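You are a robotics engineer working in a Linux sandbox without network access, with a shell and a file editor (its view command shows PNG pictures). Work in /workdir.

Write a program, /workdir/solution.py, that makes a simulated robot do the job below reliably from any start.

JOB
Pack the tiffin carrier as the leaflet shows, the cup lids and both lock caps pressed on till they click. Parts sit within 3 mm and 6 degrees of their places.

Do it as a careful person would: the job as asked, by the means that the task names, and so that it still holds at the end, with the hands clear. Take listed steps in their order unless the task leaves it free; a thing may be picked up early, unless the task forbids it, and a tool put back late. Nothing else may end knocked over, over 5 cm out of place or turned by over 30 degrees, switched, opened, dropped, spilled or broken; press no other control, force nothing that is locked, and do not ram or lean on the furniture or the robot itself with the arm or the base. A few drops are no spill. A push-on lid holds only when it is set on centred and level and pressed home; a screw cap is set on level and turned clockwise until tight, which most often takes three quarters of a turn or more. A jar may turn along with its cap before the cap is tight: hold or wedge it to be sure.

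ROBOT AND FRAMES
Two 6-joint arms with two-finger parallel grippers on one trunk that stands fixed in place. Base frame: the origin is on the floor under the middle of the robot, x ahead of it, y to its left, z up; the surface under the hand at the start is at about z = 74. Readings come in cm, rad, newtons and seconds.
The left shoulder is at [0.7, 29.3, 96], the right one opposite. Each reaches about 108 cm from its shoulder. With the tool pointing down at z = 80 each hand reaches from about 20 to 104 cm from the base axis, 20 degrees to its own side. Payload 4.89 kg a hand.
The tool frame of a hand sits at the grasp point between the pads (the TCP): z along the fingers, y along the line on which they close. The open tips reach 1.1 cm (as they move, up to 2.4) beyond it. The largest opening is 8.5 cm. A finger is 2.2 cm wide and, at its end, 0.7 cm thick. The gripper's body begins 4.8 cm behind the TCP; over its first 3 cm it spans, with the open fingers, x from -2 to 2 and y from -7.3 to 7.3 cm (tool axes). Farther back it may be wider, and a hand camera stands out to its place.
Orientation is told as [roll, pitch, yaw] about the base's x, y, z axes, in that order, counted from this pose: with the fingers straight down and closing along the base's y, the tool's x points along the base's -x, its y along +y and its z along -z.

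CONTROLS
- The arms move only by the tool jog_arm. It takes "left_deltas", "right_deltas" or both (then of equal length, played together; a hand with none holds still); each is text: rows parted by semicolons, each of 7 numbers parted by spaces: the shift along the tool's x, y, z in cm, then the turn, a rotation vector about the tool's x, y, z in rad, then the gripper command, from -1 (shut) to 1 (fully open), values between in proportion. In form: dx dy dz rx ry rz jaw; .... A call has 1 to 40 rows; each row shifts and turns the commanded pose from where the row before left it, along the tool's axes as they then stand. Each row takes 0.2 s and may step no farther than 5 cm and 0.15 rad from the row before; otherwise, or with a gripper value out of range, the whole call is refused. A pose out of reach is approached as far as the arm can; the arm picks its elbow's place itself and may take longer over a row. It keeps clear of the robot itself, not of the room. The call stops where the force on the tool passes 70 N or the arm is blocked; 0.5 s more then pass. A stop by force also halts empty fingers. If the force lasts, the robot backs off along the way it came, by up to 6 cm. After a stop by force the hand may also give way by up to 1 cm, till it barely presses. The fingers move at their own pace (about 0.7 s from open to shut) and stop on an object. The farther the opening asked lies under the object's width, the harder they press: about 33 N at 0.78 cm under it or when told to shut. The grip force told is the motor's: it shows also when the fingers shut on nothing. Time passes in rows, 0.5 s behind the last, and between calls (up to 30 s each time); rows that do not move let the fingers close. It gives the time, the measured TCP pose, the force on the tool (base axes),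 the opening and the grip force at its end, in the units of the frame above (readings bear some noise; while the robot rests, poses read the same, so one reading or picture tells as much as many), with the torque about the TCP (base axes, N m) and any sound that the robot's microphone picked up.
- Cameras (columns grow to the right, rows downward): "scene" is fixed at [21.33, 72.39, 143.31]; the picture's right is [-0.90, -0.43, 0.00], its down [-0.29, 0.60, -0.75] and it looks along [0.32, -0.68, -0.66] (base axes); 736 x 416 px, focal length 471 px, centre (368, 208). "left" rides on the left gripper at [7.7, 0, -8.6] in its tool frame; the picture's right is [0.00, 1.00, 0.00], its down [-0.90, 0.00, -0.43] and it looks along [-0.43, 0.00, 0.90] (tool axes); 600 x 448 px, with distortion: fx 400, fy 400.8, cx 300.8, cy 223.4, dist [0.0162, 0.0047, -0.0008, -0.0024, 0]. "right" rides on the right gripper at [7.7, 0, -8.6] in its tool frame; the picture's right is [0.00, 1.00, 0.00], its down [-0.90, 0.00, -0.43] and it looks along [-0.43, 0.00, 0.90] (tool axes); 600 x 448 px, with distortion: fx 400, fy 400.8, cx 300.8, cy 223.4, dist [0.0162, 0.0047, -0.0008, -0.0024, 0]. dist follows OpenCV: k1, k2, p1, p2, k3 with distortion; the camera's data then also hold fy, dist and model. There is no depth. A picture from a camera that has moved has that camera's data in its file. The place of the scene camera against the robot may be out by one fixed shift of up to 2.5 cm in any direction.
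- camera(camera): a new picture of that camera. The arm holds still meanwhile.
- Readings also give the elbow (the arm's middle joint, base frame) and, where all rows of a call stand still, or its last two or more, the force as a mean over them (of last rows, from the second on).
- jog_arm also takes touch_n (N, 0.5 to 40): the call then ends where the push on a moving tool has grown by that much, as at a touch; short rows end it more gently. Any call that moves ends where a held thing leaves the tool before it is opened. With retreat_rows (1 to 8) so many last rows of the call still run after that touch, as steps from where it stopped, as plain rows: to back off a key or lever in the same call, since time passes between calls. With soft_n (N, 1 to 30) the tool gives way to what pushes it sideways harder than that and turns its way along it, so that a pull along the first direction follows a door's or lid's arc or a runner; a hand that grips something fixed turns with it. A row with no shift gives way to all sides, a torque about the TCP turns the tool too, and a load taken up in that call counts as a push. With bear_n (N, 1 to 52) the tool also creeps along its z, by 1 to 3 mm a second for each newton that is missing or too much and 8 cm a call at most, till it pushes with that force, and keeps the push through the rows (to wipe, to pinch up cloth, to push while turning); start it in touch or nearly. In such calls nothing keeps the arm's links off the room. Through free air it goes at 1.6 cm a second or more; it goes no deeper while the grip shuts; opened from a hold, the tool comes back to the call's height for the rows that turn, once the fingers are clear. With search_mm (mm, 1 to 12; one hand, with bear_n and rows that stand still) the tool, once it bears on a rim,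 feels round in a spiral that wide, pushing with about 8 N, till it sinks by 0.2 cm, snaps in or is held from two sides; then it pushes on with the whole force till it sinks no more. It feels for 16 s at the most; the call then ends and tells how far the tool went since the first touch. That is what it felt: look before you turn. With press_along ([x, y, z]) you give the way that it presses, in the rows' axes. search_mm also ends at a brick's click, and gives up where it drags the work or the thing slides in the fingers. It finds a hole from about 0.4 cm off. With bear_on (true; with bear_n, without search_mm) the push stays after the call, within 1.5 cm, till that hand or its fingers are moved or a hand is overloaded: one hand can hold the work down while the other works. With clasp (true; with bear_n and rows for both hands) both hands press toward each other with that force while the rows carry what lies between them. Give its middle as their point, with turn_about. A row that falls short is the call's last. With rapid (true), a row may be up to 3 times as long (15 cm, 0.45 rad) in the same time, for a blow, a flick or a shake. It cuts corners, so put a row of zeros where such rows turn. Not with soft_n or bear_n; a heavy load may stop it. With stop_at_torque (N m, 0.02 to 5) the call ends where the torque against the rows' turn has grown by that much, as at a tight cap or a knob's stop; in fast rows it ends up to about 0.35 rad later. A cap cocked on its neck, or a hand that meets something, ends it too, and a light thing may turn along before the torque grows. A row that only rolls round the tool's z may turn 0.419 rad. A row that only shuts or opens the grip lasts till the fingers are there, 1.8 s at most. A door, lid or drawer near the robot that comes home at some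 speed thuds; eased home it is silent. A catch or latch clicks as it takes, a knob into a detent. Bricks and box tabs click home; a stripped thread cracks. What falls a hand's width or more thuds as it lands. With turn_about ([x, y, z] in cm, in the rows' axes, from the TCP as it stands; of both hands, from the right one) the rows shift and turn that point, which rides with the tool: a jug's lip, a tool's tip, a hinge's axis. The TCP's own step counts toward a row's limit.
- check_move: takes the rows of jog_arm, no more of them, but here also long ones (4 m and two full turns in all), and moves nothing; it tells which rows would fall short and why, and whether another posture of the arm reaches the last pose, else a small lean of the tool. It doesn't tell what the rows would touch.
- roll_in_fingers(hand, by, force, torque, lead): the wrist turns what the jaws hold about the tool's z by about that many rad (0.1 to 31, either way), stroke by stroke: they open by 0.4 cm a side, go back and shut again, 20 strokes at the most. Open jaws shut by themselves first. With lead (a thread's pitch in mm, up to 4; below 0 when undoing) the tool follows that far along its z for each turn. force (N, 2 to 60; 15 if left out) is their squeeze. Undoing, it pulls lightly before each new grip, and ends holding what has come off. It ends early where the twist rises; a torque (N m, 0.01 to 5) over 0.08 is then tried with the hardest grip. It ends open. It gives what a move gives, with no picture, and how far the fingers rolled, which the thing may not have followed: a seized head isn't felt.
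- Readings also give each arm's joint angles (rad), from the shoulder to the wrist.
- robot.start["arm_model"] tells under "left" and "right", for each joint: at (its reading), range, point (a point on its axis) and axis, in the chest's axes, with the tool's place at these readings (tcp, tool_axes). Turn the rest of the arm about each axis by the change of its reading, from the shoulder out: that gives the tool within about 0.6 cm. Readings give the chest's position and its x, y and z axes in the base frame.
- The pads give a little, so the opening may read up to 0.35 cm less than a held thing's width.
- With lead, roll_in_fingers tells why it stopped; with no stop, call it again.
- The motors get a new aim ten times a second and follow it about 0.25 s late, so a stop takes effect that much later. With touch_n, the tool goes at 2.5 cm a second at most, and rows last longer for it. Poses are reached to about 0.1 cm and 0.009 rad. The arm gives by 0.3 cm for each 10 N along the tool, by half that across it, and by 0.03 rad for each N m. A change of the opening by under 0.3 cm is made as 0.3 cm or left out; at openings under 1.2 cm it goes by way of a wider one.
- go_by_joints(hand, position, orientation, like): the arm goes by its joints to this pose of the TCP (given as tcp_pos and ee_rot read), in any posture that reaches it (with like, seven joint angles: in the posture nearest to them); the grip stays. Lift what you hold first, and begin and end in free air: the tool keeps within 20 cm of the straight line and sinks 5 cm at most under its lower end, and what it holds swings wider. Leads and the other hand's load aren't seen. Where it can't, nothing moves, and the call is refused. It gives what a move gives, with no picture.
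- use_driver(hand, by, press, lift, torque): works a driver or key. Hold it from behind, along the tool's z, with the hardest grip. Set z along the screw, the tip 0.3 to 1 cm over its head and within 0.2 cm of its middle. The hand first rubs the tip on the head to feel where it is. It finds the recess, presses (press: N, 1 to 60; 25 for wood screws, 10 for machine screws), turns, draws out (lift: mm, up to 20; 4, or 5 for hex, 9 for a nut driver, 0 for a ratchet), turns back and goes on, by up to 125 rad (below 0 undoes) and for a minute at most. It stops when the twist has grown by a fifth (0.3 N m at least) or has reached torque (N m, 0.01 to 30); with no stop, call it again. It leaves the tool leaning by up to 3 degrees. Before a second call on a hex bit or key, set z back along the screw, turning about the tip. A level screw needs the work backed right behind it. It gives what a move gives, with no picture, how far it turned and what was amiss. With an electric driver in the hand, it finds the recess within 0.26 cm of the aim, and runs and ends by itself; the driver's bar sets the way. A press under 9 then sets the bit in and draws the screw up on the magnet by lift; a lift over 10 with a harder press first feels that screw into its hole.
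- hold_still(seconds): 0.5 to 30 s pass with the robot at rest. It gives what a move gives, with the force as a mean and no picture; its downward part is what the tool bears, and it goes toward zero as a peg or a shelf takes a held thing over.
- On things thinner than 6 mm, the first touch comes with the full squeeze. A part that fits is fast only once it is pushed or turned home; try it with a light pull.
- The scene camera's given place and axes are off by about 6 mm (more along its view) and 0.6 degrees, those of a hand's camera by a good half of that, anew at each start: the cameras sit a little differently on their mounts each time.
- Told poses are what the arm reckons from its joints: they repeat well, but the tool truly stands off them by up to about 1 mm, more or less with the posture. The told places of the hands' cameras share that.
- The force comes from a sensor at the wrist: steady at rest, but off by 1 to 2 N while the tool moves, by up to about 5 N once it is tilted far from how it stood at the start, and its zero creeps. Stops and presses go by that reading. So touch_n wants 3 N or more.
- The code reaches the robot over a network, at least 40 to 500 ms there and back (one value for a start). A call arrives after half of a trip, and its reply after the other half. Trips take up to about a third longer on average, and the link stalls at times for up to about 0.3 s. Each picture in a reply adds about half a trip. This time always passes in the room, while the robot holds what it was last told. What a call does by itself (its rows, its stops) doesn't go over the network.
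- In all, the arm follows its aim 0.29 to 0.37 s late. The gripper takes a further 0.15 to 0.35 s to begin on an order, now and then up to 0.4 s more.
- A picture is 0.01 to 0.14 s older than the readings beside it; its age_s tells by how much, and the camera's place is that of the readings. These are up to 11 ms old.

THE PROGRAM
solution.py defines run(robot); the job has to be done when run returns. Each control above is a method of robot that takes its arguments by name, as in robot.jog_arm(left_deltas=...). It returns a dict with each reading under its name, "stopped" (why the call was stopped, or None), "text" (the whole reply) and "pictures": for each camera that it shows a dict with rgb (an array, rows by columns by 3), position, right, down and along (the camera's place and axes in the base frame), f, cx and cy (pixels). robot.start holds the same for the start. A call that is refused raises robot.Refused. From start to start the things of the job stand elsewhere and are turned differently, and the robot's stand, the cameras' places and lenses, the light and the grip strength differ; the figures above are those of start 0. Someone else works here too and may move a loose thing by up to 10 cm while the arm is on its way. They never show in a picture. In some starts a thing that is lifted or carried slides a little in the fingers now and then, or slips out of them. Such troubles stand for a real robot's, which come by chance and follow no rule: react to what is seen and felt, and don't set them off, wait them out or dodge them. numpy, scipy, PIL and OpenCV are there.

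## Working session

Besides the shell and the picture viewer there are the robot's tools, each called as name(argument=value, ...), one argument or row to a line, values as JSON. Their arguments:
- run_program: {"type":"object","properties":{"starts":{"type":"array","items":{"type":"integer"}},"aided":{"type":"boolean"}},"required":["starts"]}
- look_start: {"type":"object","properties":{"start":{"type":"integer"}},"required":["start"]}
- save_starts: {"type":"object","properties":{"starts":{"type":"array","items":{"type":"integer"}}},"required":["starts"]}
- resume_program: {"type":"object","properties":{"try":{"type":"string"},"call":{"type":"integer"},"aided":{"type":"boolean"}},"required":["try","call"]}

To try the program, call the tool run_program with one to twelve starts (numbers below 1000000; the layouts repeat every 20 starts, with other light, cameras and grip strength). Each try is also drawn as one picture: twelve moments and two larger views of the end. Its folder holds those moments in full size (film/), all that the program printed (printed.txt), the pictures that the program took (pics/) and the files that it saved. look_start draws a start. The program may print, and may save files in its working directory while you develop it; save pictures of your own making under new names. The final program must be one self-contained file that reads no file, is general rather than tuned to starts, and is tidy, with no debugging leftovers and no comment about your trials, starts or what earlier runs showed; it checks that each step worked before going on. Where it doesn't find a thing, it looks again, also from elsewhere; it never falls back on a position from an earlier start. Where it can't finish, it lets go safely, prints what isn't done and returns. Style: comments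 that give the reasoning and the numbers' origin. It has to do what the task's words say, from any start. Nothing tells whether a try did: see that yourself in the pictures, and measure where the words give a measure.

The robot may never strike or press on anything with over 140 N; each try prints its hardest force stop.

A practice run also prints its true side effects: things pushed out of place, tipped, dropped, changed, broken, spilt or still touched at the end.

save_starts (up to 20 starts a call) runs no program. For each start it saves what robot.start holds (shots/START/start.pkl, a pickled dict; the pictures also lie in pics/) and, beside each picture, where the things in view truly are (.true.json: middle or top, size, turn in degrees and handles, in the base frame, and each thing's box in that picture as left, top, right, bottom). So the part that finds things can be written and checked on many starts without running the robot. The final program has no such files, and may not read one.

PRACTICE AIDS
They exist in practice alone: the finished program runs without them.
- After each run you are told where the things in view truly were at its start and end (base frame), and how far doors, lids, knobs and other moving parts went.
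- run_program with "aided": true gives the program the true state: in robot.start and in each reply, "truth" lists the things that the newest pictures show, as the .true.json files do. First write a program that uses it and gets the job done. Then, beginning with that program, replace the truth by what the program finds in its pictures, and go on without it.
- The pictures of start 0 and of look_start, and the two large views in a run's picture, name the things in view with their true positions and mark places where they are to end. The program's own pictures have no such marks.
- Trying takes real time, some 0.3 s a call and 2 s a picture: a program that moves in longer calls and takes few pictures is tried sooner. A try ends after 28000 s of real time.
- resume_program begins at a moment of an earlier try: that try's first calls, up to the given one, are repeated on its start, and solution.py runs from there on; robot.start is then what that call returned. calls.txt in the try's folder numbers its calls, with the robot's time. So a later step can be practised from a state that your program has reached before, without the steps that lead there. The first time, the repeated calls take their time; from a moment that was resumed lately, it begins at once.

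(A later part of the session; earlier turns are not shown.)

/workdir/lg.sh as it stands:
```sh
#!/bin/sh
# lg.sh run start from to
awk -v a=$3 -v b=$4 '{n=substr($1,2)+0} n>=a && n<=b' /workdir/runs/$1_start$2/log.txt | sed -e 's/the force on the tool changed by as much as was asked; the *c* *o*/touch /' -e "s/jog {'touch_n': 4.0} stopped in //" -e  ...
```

```bash
cd /workdir; cat src/70_job.py
```

```text
# ---------------------------------------------------------------------------- the job

# The leaflet's steps after the frame, in its order, with each part's place in the frame's axes.
# The frame's plate is 1.3 high, each tier adds 4.7 and has a floor of 0.5.
STEPS = (
    (GREEN_TIER, [shift(z=1.3)]),
    (CUP, [shift(x, y, 1.8) for x, y in CUP_SEATS]),
    (LID, [shift(x, y, 3.8) for x, y in CUP_SEATS]),
    (CREAM_TIER, [shift(z=6.0)]),
    (ROTI, [shift(0, y, 6.5) for y in (-2.5, 2.5)]),
    (PINK_TIER, [shift(z=10.7)]),
    (VADAI, [shift(x, y, 11.2) for x, y in VADAI_SEATS]),
    (COVER, [shift(z=15.3)]),
    (HANDLE, [shift(z=15.3)]),
    (CAP, [shift(x, 0, 17.6) @ inverse(CAP.lying) for x in (-ROD_X, ROD_X)]),
)

Stance = collections.namedtuple("Stance", "cost tool opening")
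Plan = collections.namedtuple("Plan", "cost arm part grasp pick put key")
NO_STANCE = Stance(math.inf, None, None)


class Packer(Bench):

    def __init__(self, robot):
        super().__init__(robot)
        self.failures = collections.Counter()  # by a plan's key, so that a new try goes about it differently
        self.carries = collections.Counter()   # how often each part was put in

    # ---- planning

    def rise(self, kind, place):
        """How far a part has to go straight up from a place before it is free to travel."""
        if not self.in_carrier(kind, place):
            return 5.0
        return max(5.0, self.frame.pose[2, 3] + ROD_TOP + 0.7 - moved(place, kind.shell)[:, 2].min())

    def stances(self, arm, part, place):
        """For each of the kind's grasps, the best way to hold the part at a place."""
        kind, rise = part.kind, self.rise(part.kind, place)
        room = functools.lru_cache(None)(lambda opening: self.room(arm, opening, part))
        stances = []
        for grasp in kind.grasps():
            best = NO_STANCE
            for tool in (place @ spin @ grasp.tool for spin in kind.spins()):
                # Shut, the hand goes straight up or down; level pads bear the weight best.
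                shut = room(grasp.width).strain(tool, rise) / 2 + 5 * abs(tool[2, 1])
                for play in (kind.play, 0.45, 0.25):
                    cost, opening = shut + 6 * max(0, 0.6 - play), grasp.width + 2 * play
                    if cost < best.cost:
                        cost += room(opening).strain(tool, rise, backed)
                    if cost < best.cost:
                        best = Stance(cost, tool, opening)
            stances.append(best)
        return stances

    def combine(self, arm, part, picks, puts):
        return min((Plan(grasp.cost + pick.cost + put.cost + 1.5 * self.failures[arm, part, number],
                         arm, part, grasp, pick, put, (arm, part, number))
                    for number, (grasp, pick, put) in enumerate(zip(part.kind.grasps(), picks, puts))),
                   key=lambda plan: plan.cost)

    def plan(self, arms, parts, goal):
        """The cheapest way for one of the arms to carry one of the parts straight to the goal."""
        plans = []
        for arm in arms:
            puts = self.stances(arm, parts[0], raised(goal, parts[0].kind.drop))
            plans += [self.combine(arm, part, self.stances(arm, part, part.pose), puts) for part in parts]
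        return min(plans, key=lambda plan: plan.cost + (plan.arm is not self.carrier_seen_by))

    def pick_cost(self, part):
        return min(grasp.cost + stance.cost for arm in self.arms
                   for grasp, stance in zip(part.kind.grasps(), self.stances(arm, part, part.pose)))

    def free_places(self, part, way):
        """Places on the board with room for the part, lying in this way, and the fingers; those both arms reach first."""
        kind = part.kind
        half = np.divide(Board.size, 2) - kind.radius - 0.5
        spots = moved(self.board.pose, [(x, y, 1.0) for x in np.arange(-half[0], half[0], 3)
                                        for y in np.arange(-half[1], half[1], 3)])
        berth = circle(ROD_X + 2, middle=self.frame.pose[:2, 3])  # keeps the hand's body off the full carrier
        others = np.vstack([berth] + [other.shell for other in self.parts + self.pins if other is not part])[:, :2]
        for spot in sorted(spots, key=lambda spot: length(spot[:2] - (55, 0))):
            for yaw in range(0, 360 if way % 2 or kind is CAP else kind.spin, 45):
                place = kind.resting(way, spot, yaw)
                room = length(others[:, None] - moved(place, kind.shell[::3])[:, :2], axis=2).min()
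                if room > 2.5 and gap_between(place, self.frame.pose) > ROD_X + 2:
                    yield place

    def plan_relay(self, part, goal):
        """A carry to a free place on the board, from where the part can go to the goal or be righted further."""
        kind, best, best_cost = part.kind, None, math.inf
        now = kind.rest_of(part.pose)[0]
        picks = [self.stances(arm, part, part.pose) for arm in self.arms]
        puts = [self.stances(arm, part, raised(goal, kind.drop)) for arm in self.arms]
        # What leans on something may have to be laid down first.
        leans = angle_between(part.pose[:3, 2], kind.levelled(part.pose)[:3, 2]) > 25 and len(kind.rests) > 1
        for way in sorted({kind.righted[now], now, 1 if leans else now}):
            places = (place for place in self.free_places(part, way) if way != now or gap_between(place, part.pose) > 4)
            for tried, place in zip(range(32), places):
                there = [self.stances(arm, part, place) for arm in self.arms]
                onward = puts if way == 0 else [self.stances(arm, part, kind.resting(
                    kind.righted[way], (*place[:2, 3], BOARD), kind.rest_of(place)[1])) for arm in self.arms]
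                first, second = (min(map(self.combine, self.arms, [part] * 2, *ends), key=lambda plan: plan.cost)
                                 for ends in ((picks, there), (there, onward)))
                if first.cost + second.cost < best_cost:
                    best, best_cost = first, first.cost + second.cost
                if best and best_cost - best.grasp.cost < 8 + tried / 2:
                    break
            if best:
                return best
        raise Setback(f"no hand can bring the {kind.name} to its place")

    # ---- picking and placing

    def pick(self, plan):
        arm, part, kind = plan.arm, plan.part, plan.part.kind
        hold, rise = inverse(plan.grasp.tool), self.rise(kind, part.pose)
        arm.grip(plan.pick.opening)
        self.travel(arm, backed(plan.pick.tool, rise))
        if rise > 5:
            arm.move(backed(plan.pick.tool, 5), step=2.0)
        # A last look: from here the hand only goes straight down, so little of the arm's error is left.
        place, score = fit(kind, plan.pick.tool @ hold, [arm.shoot()], spread(0.3, 0.3, 0, 0, 0, 2))
        if score < 0.55:
            raise Setback(f"the {kind.name} is no longer under the hand")
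        part.pose, tool = place, place @ plan.grasp.tool
        arm.move(backed(tool, 4.5), step=1.0)
        try:
            if arm.feel_to(tool) > 0.3:
                raise Setback(f"the fingers met something on their way to the {kind.name}")
            if not arm.close_on(kind, plan.grasp.width):
                raise Setback(f"the fingers did not get hold of the {kind.name}")
        except Setback:
            self.let_go(arm, plan.pick.opening, rise)
            raise
        arm.load, arm.hold = part, hold
        if kind is HANDLE and not self.pins:
            self.pins = [Part(Pins(), place)]
        arm.move(raised(tool, rise), step=1.0)
        if kind.soft:  # so light a grip may have left it behind unfelt
            self.check_hold(arm)

    def let_go(self, arm, opening, rise):
        if arm.load:
            arm.load.pose, arm.load = arm.aim @ arm.hold, None
        arm.grip(opening)
        arm.follow(arm.path_to(backed(arm.aim, 3), 0.6))
        arm.move(backed(arm.aim, rise - 3), step=2.0)

    def check_hold(self, arm):
        """Sees how the part sits in the fingers, where it may have slid. Gives the picture."""
        shot, kind = arm.shoot(), arm.load.kind
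        pads = upright(moved(shot.tool, (0, moved(arm.hold, kind.middle)[1], tip_reach(arm.width) - 0.8)),
                       yaw_of(shot.tool @ turn("z", 90)) - 90)

        def slid(slack):
            guesses = [raised(pads @ turn("y", swing) @ inverse(pads) @ shot.tool @ arm.hold, -down)
                       for down in (0, 0.5, 1.0) for swing in {-slack[4], 0, slack[4]}]
            return best_fit(kind, guesses, [shot], spread(*slack), 3, (24, 14, 8, 5, 3, 2), pads)

        # One picture tells a tilt only to some degrees, and a like part behind can mimic one,
        # so a tilt has to fit well and clearly better than none.
        place, score = slid(np.multiply(kind.slack, (1, 1, 1, 0, 0, 1)))
        tilted, tilted_score = slid(kind.slack)
        if tilted_score > max(score + 0.1, 0.7):
            place, score = tilted, tilted_score
        if score < 0.35:
            if arm.holds(kind):
                raise Setback(f"the {kind.name} is not seen in the fingers")
            raise Slipped(f"the {kind.name} is not in the fingers")
        arm.hold = inverse(shot.tool) @ place
        shot.hide(moved(place, kind.body))
        return shot

    def hover(self, arm, seat, rise):
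        """Holds the load straight over a seat in the carrier, by what the pictures there show of both."""
        for _ in range(3):
            tool = raised(self.frame.pose @ seat @ inverse(arm.hold), rise)
            self.travel(arm, tool) if gap_between(tool, arm.aim) > 3 else arm.move(tool, step=1.5)
            shot = self.check_hold(arm)
            # A carrier that is elsewhere gives under 0.4. The cover may hide it altogether, and
            # then its place as measured before the pick has to do.
            if (self.fit_carrier([shot], spread(0.15, 0.15, 0, 0, 0, 0.7)) < 0.42
                    and Match(shot, Carrier(self.packed), self.frame.pose, 3).enough_shown):
                raise Setback("the carrier is not seen under the hand")
            off = untwist(inverse(arm.aim) @ raised(self.frame.pose @ seat @ inverse(arm.hold), rise))
            if length(off[:3]) < 0.4 and length(off[3:]) < 0.06:
                return

    def put_in(self, plan):
        arm, kind = plan.arm, plan.part.kind
        seat = inverse(self.frame.pose) @ plan.put.tool @ inverse(plan.grasp.tool)
        high = self.rise(kind, self.frame.pose @ seat)
        low = high if kind.threaded else min(high, 5.5)
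        # A cup has only 1.1 mm of play in its ring; where it meets the ring, it is tried all round.
        for nudge in [(0, 0, 0)] * 2 + list(circle(0.3 if kind.threaded else 0.15, count=6)[[0, 3, 1, 4, 2, 5]]):
            self.hover(arm, seat, low)
            tool = shift(*nudge) @ self.frame.pose @ seat @ inverse(arm.hold)
            arm.move(raised(tool, low - 0.1), step=1.0)
            if self.lower(arm, tool, seat):
                self.let_go(arm, plan.put.opening, high)
                return
            arm.move(raised(tool, low), step=0.7)
        raise Setback(f"the {kind.name} does not go into its place")

    @staticmethod
    def lower(arm, tool, seat):
        """Takes the load down to its seat. False where something stops it on the way."""
        kind = arm.load.kind
        deeper = 0.0 if kind.drop else 0.3  # what is set down by touch is aimed a little into its seat
        if kind.eye is None:
            # A ring stops a cup 7 mm too high, a rim a lid 10 mm. An unpressed lid rests up to 5 mm high.
            return arm.feel_to(raised(tool, -deeper)) < (0.38 if kind.drop else deeper + 0.56)
        # Slowly over the rods' pointed tips. Once 3 mm of them are in, a firmer push lets them guide it.
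        left = arm.feel_to(raised(tool, ROD_TOP - 0.9 - moved(seat, kind.eye)[2]))
        if kind is CAP and 0 < left < 0.85:
            # The narrow bore catches on the tip when it is 1 mm off. Stirred by as much, it slides on.
            arm.bear([shift(*point) @ arm.aim for point in 2 * list(circle(0.1, count=8))], 6, (0, 0, -1))
            arm.ease_off(0.3)
            return arm.aim[2, 3] < tool[2, 3] + 0.55
        return left < 0.65 and arm.feel_to(raised(tool, -deeper), 6.0) < deeper + 0.75

    def put_down(self, arm, place, opening):
        """Sets the load down by touch at a pose of it on the board, or where it was taken."""
        rise = self.rise(arm.load.kind, place)
        self.travel(arm, raised(place @ inverse(arm.hold), rise))
        try:
            self.check_hold(arm)
        except Slipped:
            raise
        except Setback:
            pass  # set down by touch, it comes to no harm wherever it is in the fingers
        tool = place @ inverse(arm.hold)
        arm.move(raised(tool, rise - 0.1), step=1.0)
        arm.feel_to(raised(tool, -0.15 if arm.load.kind.soft else -0.3))
        self.let_go(arm, opening, rise)

    def unload(self, arm, opening):
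        """Frees the hand: back where the load was taken, else at a free place, else straight down."""
        room = self.room(arm, opening, arm.load)
        places = self.free_places(arm.load, arm.load.kind.rest_of(arm.load.pose)[0])
        elsewhere = (place for place in itertools.islice(places, 60) if room.strain(place @ inverse(arm.hold), 5) < 5)
        for place in itertools.chain([arm.load.pose], itertools.islice(elsewhere, 3)):
            try:
                return self.put_down(arm, place, opening)
            except Slipped:
                raise
            except Setback:
                if not arm.load:
                    raise
        height = moved(arm.aim @ arm.hold, arm.load.kind.body)[:, 2].min() - TABLE
        arm.feel_to(raised(arm.aim, -height))
        self.let_go(arm, opening, max(5, height))

    def carry(self, plan):
        arm, part = plan.arm, plan.part
        goal = plan.put.tool @ inverse(plan.grasp.tool)
        try:
            try:
                self.pick(plan)
                if self.in_carrier(part.kind, goal):
                    self.put_in(plan)
                    self.carries[part] += 1
                else:
                    self.put_down(arm, goal, plan.put.opening)
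            except Setback as trouble:
                self.failures[plan.key] += 1
                if arm.load and not isinstance(trouble, Slipped):
                    self.unload(arm, plan.pick.opening)
                raise
        except Slipped:
            place = part.kind.levelled(arm.aim @ arm.hold)
            floor = goal[2, 3] - part.kind.drop if self.in_carrier(part.kind, place) else BOARD
            self.let_go(arm, plan.grasp.width + 0.5, max(5, BOARD + ROD_TOP + 3 - arm.aim[2, 3]))
            part.pose = raised(place, floor - place[2, 3])
            self.find(arm, part)  # before anything else, or a hand might run into it
            raise

    # ---- checking and pressing

    def goals(self, kind, seat):
        """Where a part belongs. Food has one place by the frame and one by its tier as that really sits."""
        if kind.threaded:
            return [self.frame.pose @ seat]
        tier = [part for part in self.packed if part.kind in TIERS][-1]
        in_tier = tier.pose @ raised(seat, -tier.seat[2, 3])
        if kind is LID:
            cup = min((part for part in self.packed if part.kind is CUP), key=lambda cup: gap_between(cup.pose, in_tier))
            in_tier[:2, 3] = cup.pose[:2, 3]
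        return [in_tier, self.frame.pose @ seat] if kind in (ROTI, VADAI) else [in_tier]

    def goal(self, kind, seat):
        """Half way between the part's places."""
        goals = self.goals(kind, seat)
        return goals[0] @ twist(untwist(inverse(goals[0]) @ goals[-1]) / 2)

    def sits(self, part, seat):
        """Whether a part, as last measured, is at its place: within 3 mm and 6 degrees, less a margin."""
        kind, goal = part.kind, self.goal(part.kind, seat)
        aside = max(length((part.middle - moved(place, kind.middle))[:2]) for place in self.goals(kind, seat))
        swing = min(math.degrees(length(untwist(inverse(goal @ spin) @ part.pose)[3:])) for spin in kind.spins())
        if kind is CAP:  # till it is pressed, it may lean on its rod by twice as much
            swing = angle_between(part.pose[:3, 0], goal[:3, 0]) / 2
        elif kind is VADAI:  # down in its ring it can only lie flat, and its outline hardly tells a tilt
            swing = 0
        elif kind.spin < 180:
            swing = angle_between(part.pose[:3, 2], goal[:3, 2])
        if swing > 5 or abs(part.middle - moved(goal, kind.middle))[2] > 0.4:
            return False
        if kind.threaded:  # the rods hold it, and the frame may have given a little
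            return aside < 0.5
        # The measure scatters by 0.35 mm. Its margin is given up only where setting the part anew can't help.
        return aside < 0.23 or aside < 0.31 and (
            kind in (CUP, LID) or self.carries[part] > 3 or self.plan(self.arms, [part], goal).cost > TOO_HARD)

    def check(self, arm, part, seat):
        shots = self.find(arm, part)
        if not self.in_carrier(part.kind, part.pose):
            return False
        if not part.kind.threaded:
            self.fit_carrier(shots, spread(0.3, 0.3, 0.3, 0, 0, 2))
        return self.sits(part, seat)

    def press_stance(self, arm, part, top, opening, rise):
        room, best = self.room(arm, opening, part), NO_STANCE
        for yaw, lean in itertools.product(range(0, 360, 15), range(-24, 25, 6)):
            tool = shift(*top) @ turn("z", yaw) @ edge_pinch((0, 0, 0), opening, lean)
            cost = abs(lean) / 4 + 3 * (lean != 0)  # flat fingertips keep it level
            if cost < best.cost:
                cost += room.strain(tool, rise)
            if cost < best.cost:
                best = Stance(cost, tool, opening)
        return best

    def reach_over(self, arm, part, top, opening, rise):
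        """Brings fingertips to 12 mm over a point on a part. Gives their arm and its tool's pose at the point."""
        stances = {other: self.press_stance(other, part, top, opening, rise) for other in self.arms}
        arm = min(stances, key=lambda other: stances[other].cost + 2 * (other is not arm) + self.failures[other, part])
        self.failures[arm, part] += 1
        tool = stances[arm].tool
        if tool is None:
            raise Setback(f"no hand can press on the {part.kind.name}")
        arm.grip(opening)
        self.travel(arm, raised(tool, rise))
        arm.move(raised(tool, 1.2), step=1.5)
        return arm, tool

    def coax(self, arm, part, goal):
        """Drags a part that lies askew in a tier toward its place, by fingertips that rest on it."""
        way, rise = (moved(goal, part.kind.middle) - part.middle) * (1, 1, 0), self.rise(part.kind, part.pose)
        arm, tool = self.reach_over(arm, part, (*part.middle[:2], part.shell[:, 2].max()), 2.0, rise)
        if arm.feel_to(raised(tool, -1.5), 3.0):
            arm.bear(arm.path_to(shift(*unit(way) * min(1.5, length(way))) @ arm.aim, 0.1), 3, (0, 0, -1))
        arm.ease_off(rise)

    def press(self, arm, part):
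        """Presses a lid or a cap with the fingertips, harder and harder, till it clicks."""
        if part.kind is LID:
            top, opening, rise, push = part.middle + (0, 0, 0.8), 2.0, self.rise(LID, part.pose), np.array([0, 0, -1.0])
        else:  # the rods stand outside the frame's foot, so the push aims inward or it would tip the frame
            top, opening, rise = part.middle + (0, 0, 1.05), 0.0, 2.0
            push = unit((0, 0, -1) + 0.15 * unit((self.frame.pose[:3, 3] - top) * (1, 1, 0)))
        arm, tool = self.reach_over(arm, part, top, opening, rise)
        arm.clicked = False
        if 0 < arm.feel_to(raised(tool, -0.6)) < 1.1:
            # Under a fingertip's edge a cap cocks on its rod. Rocked by 2.5 mm, it passes through level.
            touch, sideways = arm.aim, tool[:3, 0] * (1, 1, 0) * 0.25 * (abs(tool[2, 0]) > 0.05)
            rocking = [shift(*sideways * math.sin(angle)) @ touch for angle in np.linspace(0, 2 * math.pi, 17)]
            for force, rows in itertools.product((14, 24, 34, 43, 52), ([touch] * 6, rocking)):
                if not arm.clicked and (rows is not rocking or sideways.any()):
                    arm.bear(rows, force, push)
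        arm.ease_off(3.5)  # the arm has given by up to 2.5 cm
        arm.shoot()
        arm.move(raised(tool, rise), step=2.0)
        if not arm.clicked:
            raise Setback(f"the {part.kind.name} did not click")

    # ---- the steps

    @staticmethod
    def overhangs(part, shell, height, inset):
        """Whether a part reaches in over another's outline by this much, above a height."""
        hull = cv2.convexHull(shell[:, :2].astype(np.float32))
        return any(cv2.pointPolygonTest(hull, (x, y), True) > inset for x, y, z in part.shell.tolist() if z > height)

    def gets_hemmed_in(self, part):
        """Whether a part that stands by the bare frame will be hard to take once the tiers are stacked on that."""
        if len(self.packed) > 1 or length(part.shell[:, :2] - self.frame.pose[:2, 3], axis=1).min() > ROD_X + 5:
            return False
        earlier = itertools.takewhile(lambda step: step[0] is not part.kind, STEPS)
        self.to_come = [Part(kind, self.frame.pose @ seats[0]) for kind, seats in earlier if kind in TIERS]
        cost, self.to_come = self.pick_cost(part), []
        return cost > max(10, self.pick_cost(part) + 3)

    def make_way(self, arm, part, goal):
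        """Sets aside the loose parts that a part would hit on its way up or down. Gives whether there were any."""
        others = [(other, seats[0]) for kind, seats in STEPS if kind is not part.kind for other in self.loose(kind)]
        for other, seat in others:
            if (self.overhangs(other, moved(goal, part.kind.shell), goal[2, 3], -0.3)
                    or self.overhangs(other, part.shell, part.middle[2] + 0.6, 0.2) or self.gets_hemmed_in(other)):
                self.find(arm, other)
                self.carry(self.plan_relay(other, self.frame.pose @ seat))
                return True
        return False

    def attempt(self, kind, seat):
        """One try at filling a seat. False where it only brought the part within reach."""
        self.search(kind)
        # A part that lies amiss in the carrier is in the way of any other, and a wide one hides the carrier.
        amiss = [part for part in self.loose(kind) if self.in_carrier(kind, part.pose)]
        hidden = amiss and kind in (*TIERS, COVER)
        cost, arm, part, *_ = self.plan(self.arms, amiss or self.loose(kind), self.goal(kind, seat))
        if cost > TOO_HARD:  # perhaps only by the rough pose, so the nearer arm takes a close look
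            arm = self.arms[int(part.pose[1, 3] < 0)]
        elif self.carrier_seen_by is not arm and not hidden:
            self.find_carrier(arm)
        if not self.check(arm, part, seat):
            goal = self.goal(kind, seat)
            if self.make_way(arm, part, goal):
                return False
            plan = self.plan([arm], [part], goal)
            if plan.cost > TOO_HARD or self.carrier_seen_by is not arm:
                if amiss and not kind.threaded and self.pick_cost(part) == math.inf:
                    self.coax(arm, part, goal)
                elif hidden or self.plan(self.arms, [part], goal).cost > TOO_HARD:
                    self.carry(self.plan_relay(part, goal))
                return False
            self.carry(plan)
            if not self.check(arm, part, seat):
                raise Setback(f"the {kind.name} does not sit right")
        if kind in (LID, CAP):
            self.press(arm, part)
        if kind in TIERS:
            seat = self.seat_on_rods(arm, part, seat)
        elif kind in (COVER, HANDLE):  # from now on they are what shows of the carrier
            self.set_carrier(shift(*(part.pose[:2, 3] - self.frame.pose[:2, 3])) @ self.frame.pose)
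        part.seat = seat if kind.threaded else inverse(self.frame.pose) @ part.pose
        part.pose = self.frame.pose @ part.seat
        self.packed.append(part)
        return True

    def fill(self, kind, seat):
        patience = 16
        while patience > 0:
            try:
                if self.attempt(kind, seat):
                    return
            except Setback as trouble:
                print(f"Trying again: {trouble}.")
                self.carrier_seen_by = None
            patience -= 6 if self.missing(kind) else 1  # the whole table has then been searched in vain
        raise Setback(f"the {kind.name} could not be packed")

    def stand_clear(self):
        for arm in self.arms:
            try:
                self.park(arm)
            except Setback as trouble:
                print(f"Not parked: {trouble}.")


def run(robot):
    packer = Packer(robot)
    to_do = [(kind, seat) for kind, seats in STEPS for seat in seats]
    try:
        packer.survey()
        while to_do:
            packer.fill(*to_do[0])
            to_do.pop(0)
        print("The tiffin carrier is packed.")
    except Setback as trouble:
        print(f"Giving up: {trouble}. Not packed: {', '.join(kind.name for kind, _ in to_do)}.")
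    packer.stand_clear()
```

```bash
cd /workdir; ./lg.sh 035 236 80 110 190 | head -50; echo ======; wc -l runs/035_start230/log.txt; ./lg.sh 035 230 85 260 170 | head -90
```

```text
[83 256s] rods sc 0.38 off [-0.05 -0.09] 0.3 true [-0.1 -0.1]
[83 256s] ATTEMPT dhal cup [0. -3.29 1.8]
[87 266s] measure dhal cup [75.5 36.44 76.43] sc 0.99 tilt 0 err[-0. -0.06 -0.07] tilt 0/0
[87 266s] plan_relay
[87 266s] ! plan_relay no hand can bring the dhal cup to its place
[87 266s] ! attempt no hand can bring the dhal cup to its place
[87 266s] ATTEMPT dhal cup [0. -3.29 1.8]
[91 294s] measure dhal cup [75.49 36.43 76.43] sc 0.98 tilt 0 err[-0.01 -0.07 -0.07] tilt 0/0
[91 294s] plan_relay
[91 294s] ! plan_relay no hand can bring the dhal cup to its place
[91 294s] ! attempt no hand can bring the dhal cup to its place
[91 294s] ATTEMPT dhal cup [0. -3.29 1.8]
[95 326s] measure dhal cup [75.49 36.46 76.47] sc 0.94 tilt 0 err[-0.01 -0.04 -0.03] tilt 0/0
[95 326s] plan_relay
[95 326s] ! plan_relay no hand can bring the dhal cup to its place
[95 326s] ! attempt no hand can bring the dhal cup to its place
[95 326s] ATTEMPT dhal cup [0. -3.29 1.8]
[99 357s] measure dhal cup [75.52 36.45 76.43] sc 0.98 tilt 0 err[0.02 -0.05 -0.07] tilt 0/0
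[99 357s] plan_relay
[99 357s] ! plan_relay no hand can bring the dhal cup to its place
[99 357s] ! attempt no hand can bring the dhal cup to its place
[99 357s] ATTEMPT dhal cup [0. -3.29 1.8]
[103 388s] measure dhal cup [75.5 36.44 76.42] sc 0.98 tilt 0 err[0. -0.06 -0.08] tilt 0/0
[103 388s] plan_relay
[103 388s] ! plan_relay no hand can bring the dhal cup to its place
[103 388s] ! attempt no hand can bring the dhal cup to its place
[103 388s] ATTEMPT dhal cup [0. -3.29 1.8]
[107 418s] measure dhal cup [75.5 36.42 76.44] sc 0.97 tilt 0 err[0. -0.08 -0.06] tilt 0/0
[107 418s] plan_relay
[107 418s] ! plan_relay no hand can bring the dhal cup to its place
[107 418s] ! attempt no hand can bring the dhal cup to its place
[107 418s] ATTEMPT dhal cup [0. -3.29 1.8]
======
127 runs/035_start230/log.txt
[86 283s] rods sc 0.54 off [-0.02 0.09] 0.1 true [0. 0.1]
[86 283s] ATTEMPT dhal cup [0. -3.29 1.8]
[90 296s] measure dhal cup [49.27 40.03 75.49] sc 0.80 tilt 0 err[0.17 0.03 -0.01] tilt 0/0
[90 296s] carry left cost 2.4 g0.0 pick 0.0/6.40 put 2.4/6.40 lean 0,0 to [66.83 -9.84 76.76]
[97 316s] picked w 4.96 gf 18.4
[99 327s] hold [-0. 0.01 -0.05][0. 0. -0.] sc 0.78 was err[0.07 0.02 0.02] tilt 0/0 now err[0.07 0.03 0.07] tilt 0/0
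[99 327s] carrier sc 0.86 n 140 d [-0.01 0. -0.] 0.1 err[0.06 -0.04 0.01] tilt 0/0 dyaw -0.0
[101 334s] row 21 (left: touch tcp [66.84, -9.85, 80.39] F [-0.3, 0.2, 1.0] w 4.96
[101 334s] left 0.40
[108 350s] measure dhal cup [66.87 -9.85 78.29] sc 0.88 tilt 0 err[0.07 -0.05 -0.01] tilt 0/0
[108 350s] carrier sc 0.71 n 341 d [-0.01 -0.01 0.01] -0.0 err[0.05 -0.04 0.02] tilt 0/0 dyaw -0.0
[108 350s] sits True [0.1 -0.03 0.02]
[108 350s] ATTEMPT dhal cup [0. 3.29 1.8]
[112 362s] measure dhal cup [54.71 29.6 76.46] sc 0.97 tilt 0 err[0.11 0. -0.04] tilt 0/0
[112 362s] carry left cost 2.4 g0.0 pick 0.0/6.40 put 2.4/6.40 lean 0,0 to [60.24 -9.85 76.77]
[119 381s] jog {} stopped in row 9 (left: the held thing left the tool; the commanded pose is now the tcp [54.69, 29.58, 83.48] F [0.4, 0.7, 0.5] w 4.61
[119 381s] ! pick the dhal cup slipped out of the fingers
[126 396s] measure dhal cup [54.55 30.24 76.5] sc 0.95 tilt 0 err[0.15 0.04 0.] tilt 0/0
[126 396s] ! carry the dhal cup slipped out of the fingers
[126 396s] ! attempt the dhal cup slipped out of the fingers
[126 396s] ATTEMPT dhal cup [0. 3.29 1.8]
[126 396s] find_carrier
[131 414s] carrier sc 0.90 n 208 d [0.05 0.28 0.08] 0.3 err[0.1 0.24 0.1] tilt 0/0 dyaw 0.3
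[135 425s] measure dhal cup [54.45 30.41 76.61] sc 0.94 tilt 0 err[0.05 0.21 0.11] tilt 0/0
[135 425s] carry right cost 2.4 g0.0 pick 0.0/6.40 put 2.3/6.40 lean 0,0 to [60.29 -9.59 76.85]
[142 446s] picked w 4.88 gf 17.8
[143 449s] jog {} stopped in row 5 (right: the held thing left the tool; the commanded pose is now the tcp [54.37, 30.34, 87.37] F [0.2, 0.2, -0.1] w 4.51
[150 469s] measure dhal cup [54.54 30.23 76.63] sc 0.83 tilt 0 err[-0.06 0.23 0.13] tilt 0/0
[150 469s] ! carry the dhal cup slipped out of the fingers
[150 469s] ! attempt the dhal cup slipped out of the fingers
[150 469s] ATTEMPT dhal cup [0. 3.29 1.8]
[150 469s] find_carrier
[154 482s] carrier sc 0.87 n 208 d [-0.03 -0.02 0.] -0.2 err[0.07 0.22 0.1] tilt 0/0 dyaw 0.1
[158 493s] measure dhal cup [54.55 30.22 76.63] sc 0.81 tilt 0 err[-0.05 0.22 0.13] tilt 0/0
[158 493s] carry right cost 3.8 g0.0 pick 0.0/6.40 put 2.3/6.40 lean 0,0 to [60.26 -9.6 76.85]
[165 514s] picked w 4.96 gf 18.2
[166 518s] jog {} stopped in row 7 (right: the held thing left the tool; the commanded pose is now the tcp [54.36, 29.37, 87.62] F [0.0, 0.4, 0.5] w 4.51
[167 520s] jog {} None thud, thud tcp [54.35, 29.36, 87.62] F [0.2, 0.3, 0.6] w 5.52
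[173 536s] measure dhal cup None
[177 545s] measure dhal cup None
[177 545s] search dhal cup
[207 619s] ! carry the dhal cup was not where it was expected
[207 619s] ! attempt the dhal cup was not where it was expected
[207 619s] ATTEMPT dhal cup [0. 3.29 1.8]
[207 619s] find_carrier
[211 640s] carrier sc 0.83 n 208 d [0.04 0.01 -0.04] 0.1 err[0.12 0.22 0.06] tilt 0/0 dyaw 0.2
[215 651s] measure dhal cup None
[219 660s] measure dhal cup None
[219 660s] search dhal cup
[223 670s] ! attempt the dhal cup was not where it was expected
[223 670s] ATTEMPT dhal cup [0. 3.29 1.8]
[227 686s] measure dhal cup None
[231 701s] measure dhal cup None
[231 701s] search dhal cup
```

```bash
cd /workdir; cat src/60_bench.py
```

```text
# ---------------------------------------------------------------------------- knowing where things are

class Carrier(Kind):
    """The frame with all that is packed so far, as one model made of what shows on top."""

    name, distance = "carrier", 29
    least_shown = 0.12  # a load hides most of it

    def __init__(self, packed):
        top = [part for part in packed if part.kind.threaded or part.kind is FRAME][-1]
        self.height = 2 * moved(top.seat, top.kind.middle)[2]
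        self.whole, self.pieces = [top], np.zeros((0, 7))
        lids = [part for part in packed if part.kind in (COVER, HANDLE)]
        if lids or top is not packed[-1]:  # the tier's floor, or its rim too, is covered
            tier = [part for part in packed if part.kind in TIERS][-1]
            self.whole = lids
            # In the shadow of a held tier the navy rim stands out only by its colour.
            rim = edge(Tier.rim[:, :3], WARM)
            if top.kind not in (HANDLE, CAP):  # the handle's sleeves hide the eyes
                self.pieces = self.seated(tier, Tier.eyes if lids else np.vstack([rim, Tier.eyes]))

    @staticmethod
    def seated(part, edges):
        return np.c_[moved(part.seat, edges[:, :3]), edges[:, 3:6] @ part.seat[:3, :3].T, edges[:, 6]]

    def edges(self, eye):
        return np.vstack([self.pieces] + [self.seated(part, part.kind.edges(moved(inverse(part.seat), eye)))
                                          for part in self.whole])


class Bench:
    """The two arms and the map of the work place, and all the ways of looking that keep it true."""

    def __init__(self, robot):
        self.arms = [Arm(robot, side) for side in ("left", "right")]
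        self.board = Part(Board(), upright((70, 0, TABLE)))  # a stand-in until the first survey
        self.leaflet, self.pins, self.to_come = [], [], []
        self.parts, self.packed = [], []
        self.carrier_seen_by = None
        self.strays = {}  # the kinds of which one went astray, each with a height at which it may lie
        self.mirages = []  # finds that a close look did not bear out

    @property
    def frame(self):
        return self.packed[0]

    def loose(self, kind):
        return [part for part in self.parts if part.kind is kind and part.seat is None]

    def in_carrier(self, kind, place):
        middle = moved(place, kind.middle)
        return (length(middle[:2] - self.frame.pose[:2, 3]) < ROD_X + 1
                and middle[2] > self.frame.pose[2, 3] + 0.7 + kind.middle[2])

    def room(self, arm, opening=None, without=None):
        """What the arm meets as it is, or, with an opening, what the bare hand would meet."""
        things = [part for part in self.parts + self.leaflet + self.pins + self.to_come if part not in (without, arm.load)]
        if opening is None:
            return Room(arm.side, self.board, things, arm.opening, arm.load, arm.hold)
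        return Room(arm.side, self.board, things, opening)

    # ---- moving about

    def route(self, arm, goal):
        # Any loose thing may have been moved unseen, so the way leads over the tallest of them:
        # the bare frame, and later the handle.
        tallest = ROD_TOP if len(self.packed) < 2 else HANDLE.height
        return self.room(arm).route(arm.aim, goal, BOARD + tallest + 1.5)

    def park(self, arm):
        """Out of the other arm's way, high up in front of the arm's own shoulder."""
        spot = shift(40, PARKED_Y * (1 if arm.side == "left" else -1), 110) @ DOWN
        if length(arm.aim[:3, 3] - spot[:3, 3]) > 1:
            self.travel(arm, spot, alone=False)

    def travel(self, arm, goal, alone=True):
        for other in self.arms:
            if alone and other is not arm:
                self.park(other)
        route = self.route(arm, goal)
        if route is None:
            raise Setback(f"the {arm.side} hand finds no free way")
        arm.move(*route, step=3.0 if arm.load else 4.5)

    def view(self, arm, target, distance, dislike, without=None):
        """Takes a picture from the free viewpoint that is least disliked.

        dislike(direction, tool) is a cost in degrees; the direction points from the target to the eye.
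        """
        arm.opening = FULL_OPENING  # the fingers leave the picture's middle on the way
        room = self.room(arm)
        screens = np.vstack([part.shell for part in self.parts if part is not without]) - target
        screens = screens[(screens[:, 2] > 1) & (length(screens, axis=1) < distance)]
        options = []
        for yaw, pitch, extra in itertools.product(range(-180, 180, 20), (-36, -24, -12, 0, 11, 21), (0, 4, 9)):
            tool = arm.viewpoint(target, distance + extra, yaw, pitch)
            direction = unit(moved(tool, arm.mount[:3, 3]) - target)
            in_the_way = (length(np.cross(screens, direction), axis=1) < 2.5).sum() if without else 0
            swing = math.degrees(length(untwist(inverse(arm.aim) @ tool)[3:]))
            options.append((dislike(direction, tool) + 2 * extra + swing / 12 + min(in_the_way, 40), tool))
        options.sort(key=lambda option: option[0])
        tools = np.array([tool for _, tool in options])
        for tool in tools[reachable(arm.side, tools)]:
            if room.gaps(tool[None])[0] > 1.5 and self.route(arm, tool):
                self.travel(arm, tool)
                return arm.shoot()
        raise Setback(f"the {arm.side} hand finds no place to look from")

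    def view_twice(self, arm, target, distance, part=None, apart=40):
        """One picture from above and one from aside, which together give height and tilt.

        A part that lies on its side is best seen from where its top faces.
        """
        face = part.pose[:3, 2] * (1, 1, 0) if part and part.kind is not CAP else np.zeros(3)
        first = self.view(arm, target, distance, lambda way, _: angle_between(way, (0, 0, 1)), part)
        second = self.view(arm, target, distance, lambda way, _: (
            abs(angle_between(way, first.eye - target) - apart) + angle_between(way, (0, 0, 1)) / 4 - 60 * way @ face), part)
        return [first, second]

    # ---- the whole table

    def sweep(self, yaw=0):
        """Overlapping pictures from 46 cm, by each arm of its half of the table."""
        shots = []
        for arm, sign in zip(self.arms, (1, -1)):
            arm.opening = FULL_OPENING
            for x, y, pitch in ((60, 2, 12), (60, 26, 12), (60, 50, 12), (82, 50, 0), (82, 26, 0), (82, 2, 0)):
                tool = arm.viewpoint((x, sign * y, BOARD), 46, sign * yaw, pitch)
                self.travel(arm, self.room(arm).lifted(tool, 0))
                shots.append(arm.shoot())
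        return shots

    def is_taken(self, kind, place):
        """True far off the board, on the leaflet, whose drawings mimic the parts, and where a known part stands."""
        leeway = 40 if kind in self.strays else 22
        if (abs(moved(inverse(self.board.pose), place[:3, 3])[:2]) > np.divide(Board.size, 2) + leeway).any():
            return True
        for leaflet in self.leaflet:
            behind, aside, _ = moved(inverse(leaflet.pose), place[:3, 3])
            if behind > -2.5 and abs(aside) < 22 + behind:
                return True
        if kind in self.strays:  # it may have fallen into or onto another part
            return any(length(part.middle - moved(place, kind.middle)) < 1.3 for part in self.parts + self.mirages)
        return any(length(part.shell[:, :2] - place[:2, 3], axis=1).min() < 1.0
                   or gap_between(part.pose, place) < min(part.kind.radius, part.kind.distance / 5)
                   for part in self.parts if part.shell[:, 2].max() > place[2, 3] + 0.3)

    def missing(self, kind):
        return kind.count - sum(part.kind is kind for part in self.parts)

    def add_missing(self, kinds, shots):
        """Puts on the map what the pictures show of these kinds.

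        Sunlight washes a colour out and shade blends it with the table's, so till the parts are
        found for sure, the limits are also tried narrower and wider. Such finds count for less.
        """
        found = collections.defaultdict(list)
        for (leeway, least), kind in itertools.product(((0, 0.75), (-0.05, 0.7), (0.07, 0.7), (0.14, 0.65), (0.22, 0.5)), kinds):
            lies = itertools.product({BOARD, self.strays[kind]}, range(len(kind.rests))) if kind in self.strays else [(BOARD, 0)]
            if self.missing(kind):
                found[kind] += [(score - abs(leeway), place) for floor, way in lies
                                for score, place in detect(kind, shots, self.is_taken, floor, way, leeway)]
            for score, place in sorted(found[kind], key=lambda result: -result[0]):
                if score > least and self.missing(kind) and not self.is_taken(kind, place):
                    self.parts.append(Part(kind, place))

    def map_out(self, shots, kinds):
        # In any light the board is redder than the table, by 5 on that channel's scale.
        contrast, place = find_rectangle(self.board.kind, shots, BOARD, lambda shot: shot.channels[RED].clip(-2, 5) / 5,
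                                         lambda points: np.ones(len(points)))
        if contrast < 0.2:
            raise Setback("the work board was not found")
        self.board.pose = fit(self.board.kind, place, shots, spread(2, 2, 0, 0, 0, 3))[0]
        # Its known colour then tells each camera's tint. The redder half of the samples is bare board.
        spots = moved(self.board.pose, list(itertools.product(range(-16, 17), range(-43, 44), [1])))
        for arm in self.arms:
            seen = np.vstack([sample(shot.tinted, shot.project(spots))[shot.shows(spots), :2] for shot in shots if shot.arm is arm])
            redness = seen @ (1, -1)
            arm.tint = np.median(seen[redness > np.median(redness)], axis=0) - Board.colour

        def just_behind_board(points):
            behind, aside, _ = moved(inverse(self.board.pose), points).T
            return (behind > 16) & (behind < 38) & (abs(aside) < 40)

        contrast, place = find_rectangle(Leaflet(), shots, TABLE, lambda shot: shot.mask(Leaflet.colour), just_behind_board)
        self.leaflet = [Part(Leaflet(), place)] if contrast > 0.25 else []
        self.parts = []
        self.add_missing(kinds, shots)

    def calibrate(self, arm):
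        """Finds how the camera truly sits on the hand, which is some millimetres off what is told.

        A tier is seen from all sides; only the true mount lets one pose of it fit every picture.
        """
        home = np.array([70, 15 if arm.side == "left" else -15, BOARD])
        tiers = sorted((part for part in self.parts if part.kind in TIERS), key=lambda part: length(part.middle - home))
        for tier in tiers * 2:
            shots, felt = [], []
            for yaw, pitch in ((0, 21), (0, -24), (-80, 0), (-140, 11), (80, 0), (140, 11)):
                wish = arm.viewpoint(tier.middle, 27, yaw, pitch)
                shots.append(self.view(arm, tier.middle, 27, lambda _, tool: 3 * math.degrees(
                    length(untwist(inverse(wish) @ tool)[3:]))))
                felt.append(np.array(arm.reading("tcp_pos")))
            # The told camera and the told TCP differ by the told mount and by one fixed shift.
            turned = np.vstack([np.c_[shot.tool[:3, :3], np.eye(3)] for shot in shots])
            apart = np.concatenate([shot.told[:3, 3] - tcp for shot, tcp in zip(shots, felt)])
            arm.mount[:3, 3] = np.linalg.lstsq(turned, apart, rcond=None)[0][:3]
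            start = fit_any_yaw(tier.kind, fit(tier.kind, tier.pose, shots[:1], LEVEL, (30, 15, 8))[0], shots[0], LEVEL)[0]
            place, change = start, np.r_[np.zeros(6), untwist(arm.correction)]
            for reach in (24, 16, 12, 8, 5, 3, 2, 2):
                matches = [Match(shot, tier.kind, place, reach) for shot in shots]
                levers = np.vstack([np.c_[m.levers(start), -m.levers(m.shot.camera)] for m in matches])
                change += robust_step(matches, levers, reach, np.r_[FREE, spread(0.5, 0.5, 0.5, 0.5, 0.5, 0.5)], change)
                place, arm.correction = start @ twist(change[:6]), twist(change[6:])
            if min(agreement([Match(shot, tier.kind, place, 3)]) for shot in shots) > 0.5:
                return
            arm.correction = np.eye(4)
        raise Setback(f"the {arm.side} camera could not be calibrated")

    def survey(self):
        shots = self.sweep()
        self.map_out(shots, (*TIERS, FRAME, COVER))
        for arm in self.arms[::-1]:
            self.calibrate(arm)
        self.map_out(shots, KINDS)
        for kind in KINDS:
            self.search(kind)
        self.packed = self.loose(FRAME)
        self.frame.seat = np.eye(4)
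        self.set_carrier(FRAME.levelled(self.frame.pose))

    def search(self, kind, arm=None, near=None):
        """Looks for the parts of a kind that are not on the map: near a point, then all over from three sides."""
        if near is not None:
            self.add_missing([kind], self.view_twice(arm, near, kind.distance + 16, apart=25))
        for yaw in (-50, 50, 0):
            if self.missing(kind):
                self.add_missing(KINDS, self.sweep(yaw))
        if self.missing(kind):
            self.mirages = []
            raise Setback(f"a {kind.name} is nowhere to be seen")

    # ---- single parts

    def measure(self, part, shots):
        """The pose of a part from close pictures, or None where it isn't there."""
        kind, reaches = part.kind, (24, 14, 8, 5, 3, 2)
        place, score = fit(kind, part.pose, shots, FREE, reaches)
        if score < 0.85:  # a part that is tipped or turned can mislead a fit that starts from the old pose
            middle, yaw = moved(place, kind.middle), kind.rest_of(place)[1]
            guesses = [place, *tipped(kind, kind.levelled(place))]
            for way in range(len(kind.rests)):
                rough = [fit(kind, kind.centred(way, at, yaw), shots, spread(3, 3, 2, 0, 0, 0), reaches[:3])[0]
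                         for at in (middle, part.middle)] + [kind.resting(way, (*middle[:2], BOARD), yaw)]
                rough = [fit_any_yaw(kind, guess, shots[0], LEVEL)[0] for guess in rough]
                # Lying on its side, it looks much the same from above either way round.
                guesses += rough + [spun(kind, guess, 180) for guess in rough if way == 1]
            place, _ = best_fit(kind, guesses, shots, FREE, len(guesses), reaches[1:])
        place, score = settled(kind, place, shots)
        twin = any(length(other.middle - moved(place, kind.middle)) < 1.3 for other in self.packed if other.kind is kind)
        return place if score > 0.58 and not twin else None

    def find(self, arm, part):
        """Brings a loose part's pose up to date and gives the pictures. If it is gone, it is searched for."""
        kind = part.kind
        for farther in (0, 4):
            shots = self.view_twice(arm, part.middle, kind.distance + farther, part)
            place = self.measure(part, shots)
            if place is not None:
                break
        else:
            self.parts.remove(part)
            self.mirages += [part] * (kind in self.strays)
            self.strays[kind] = part.middle[2] - kind.middle[2] if self.in_carrier(kind, part.pose) else BOARD
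            self.search(kind, arm, part.middle)
            raise Setback(f"the {kind.name} was not where it was expected")
        part.pose = place
        if kind in (CUP, LID) and is_reversed(kind, place, shots):
            part.pose = settled(kind, place @ kind.resting(2), shots)[0]
        if kind is CAP and not self.faces_bore(arm, part):  # its outline hardly tells its ends apart
            part.pose = settled(CAP, place @ turn("z", 180), shots)[0]
        return shots

    def faces_bore(self, arm, cap):
        """Whether the bore is at the end at which the cap's pose has it. Seen from 42 degrees aside, it is dark."""
        axis = cap.pose[:3, 0]
        if cap.middle[2] > self.frame.pose[2, 3] + ROD_TOP - 0.9:  # only a rod holds it so high
            return axis[2] > 0
        shot = self.view(arm, cap.middle, 14, lambda way, _: angle_between(way, (0, 0, 1)) + 3 * min(
            abs(angle_between(way, sign * axis) - 42) for sign in (-1, 1)), cap)
        from_behind = np.dot(shot.eye - cap.middle, axis) > 0
        end = fit(CAP, cap.pose @ turn("z", 180 * from_behind), [shot], spread(0.3, 0.3, 0.1, 0, 0, 3), (14, 8, 5, 3))[0]
        bore, face = (sample(shot.colours, shot.project(moved(end @ CAP.lying, lathe(rings, count=12))))[:, 2]
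                      for rings in ([(0.08, 0), (0.16, 0), (0.24, 0)], [(0.62, 0)]))
        # The bore has a fifth of the brass's brightness at most, the closed end about as much.
        return (np.percentile(bore, 25) < 0.45 * np.median(face)) != from_behind

    # ---- the carrier

    def set_carrier(self, place):
        for part in self.packed:
            part.pose = place @ part.seat

    def fit_carrier(self, shots, doubt, reaches=(12, 8, 5, 3, 2)):
        """Updates the carrier's pose where the pictures bear it out. Gives their agreement."""
        place, score = fit(Carrier(self.packed), self.frame.pose, shots, doubt, reaches)
        if score > 0.58:
            self.set_carrier(place)
        return score

    def seat_on_rods(self, arm, tier, seat):
        """How a tier really sits, within its 1.4 mm of play on the rods, by two slanting pictures at right angles."""
        place = shift(*(tier.pose[:2, 3] - self.frame.pose[:2, 3])) @ self.frame.pose @ seat
        shots, taken = [], np.zeros(3)
        for _ in range(2):  # along a diagonal, both rods have the board behind them
            shots.append(self.view(arm, moved(place, (0, 0, 5)), 25, lambda way, _: (
                abs(angle_between(way, (0, 0, 1)) - 40) + 30 * np.ptp(abs(way @ place[:3, :2])) + 100 * abs(way @ taken)), tier))
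            taken = unit((shots[0].eye - tier.middle) * (1, 1, 0))
        place = fit(tier.kind, place, shots, spread(0.3, 0.3, 0.3, 0, 0, 2), (8, 5, 3, 2))[0]
        rods = Rods(seat[2, 3] + 5.5)  # from where they are clear of the tier's eyes
        self.set_carrier(fit(rods, place @ inverse(seat), shots, spread(0.1, 0.1, 0, 0, 0, 0.6), (5, 3, 2, 2))[0])
        return inverse(self.frame.pose) @ place

    def find_carrier(self, arm):
        """Measures the carrier with the arm that will load it, as the two arms differ by up to 2 mm."""
        carrier = Carrier(self.packed)
        for distance in (carrier.distance, carrier.distance + 12, carrier.distance):
            shots = self.view_twice(arm, moved(self.frame.pose, carrier.middle), distance)
            if self.fit_carrier(shots, spread(3, 3, 0.5, 0, 0, 20), (24, 14, 8, 5, 3, 2)) > 0.58:
                self.carrier_seen_by = arm
                return
            # It may have been moved by up to 10 cm.
            guesses = [shift(x, y) @ self.frame.pose for x, y in itertools.product(range(-12, 13, 2), repeat=2)]
            place = best_fit(carrier, guesses, shots[:1], LEVEL, 12, (16, 12, 8, 5))[0]
            place, score = fit_any_yaw(carrier, place, shots[0], LEVEL)
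            if score > 0.58:  # of the two ways round, take the one that keeps the filled seats filled
                self.set_carrier(place @ turn("z", 0 if place[:3, 0] @ self.frame.pose[:3, 0] > 0 else 180))
        raise Setback("the carrier was not found")
```

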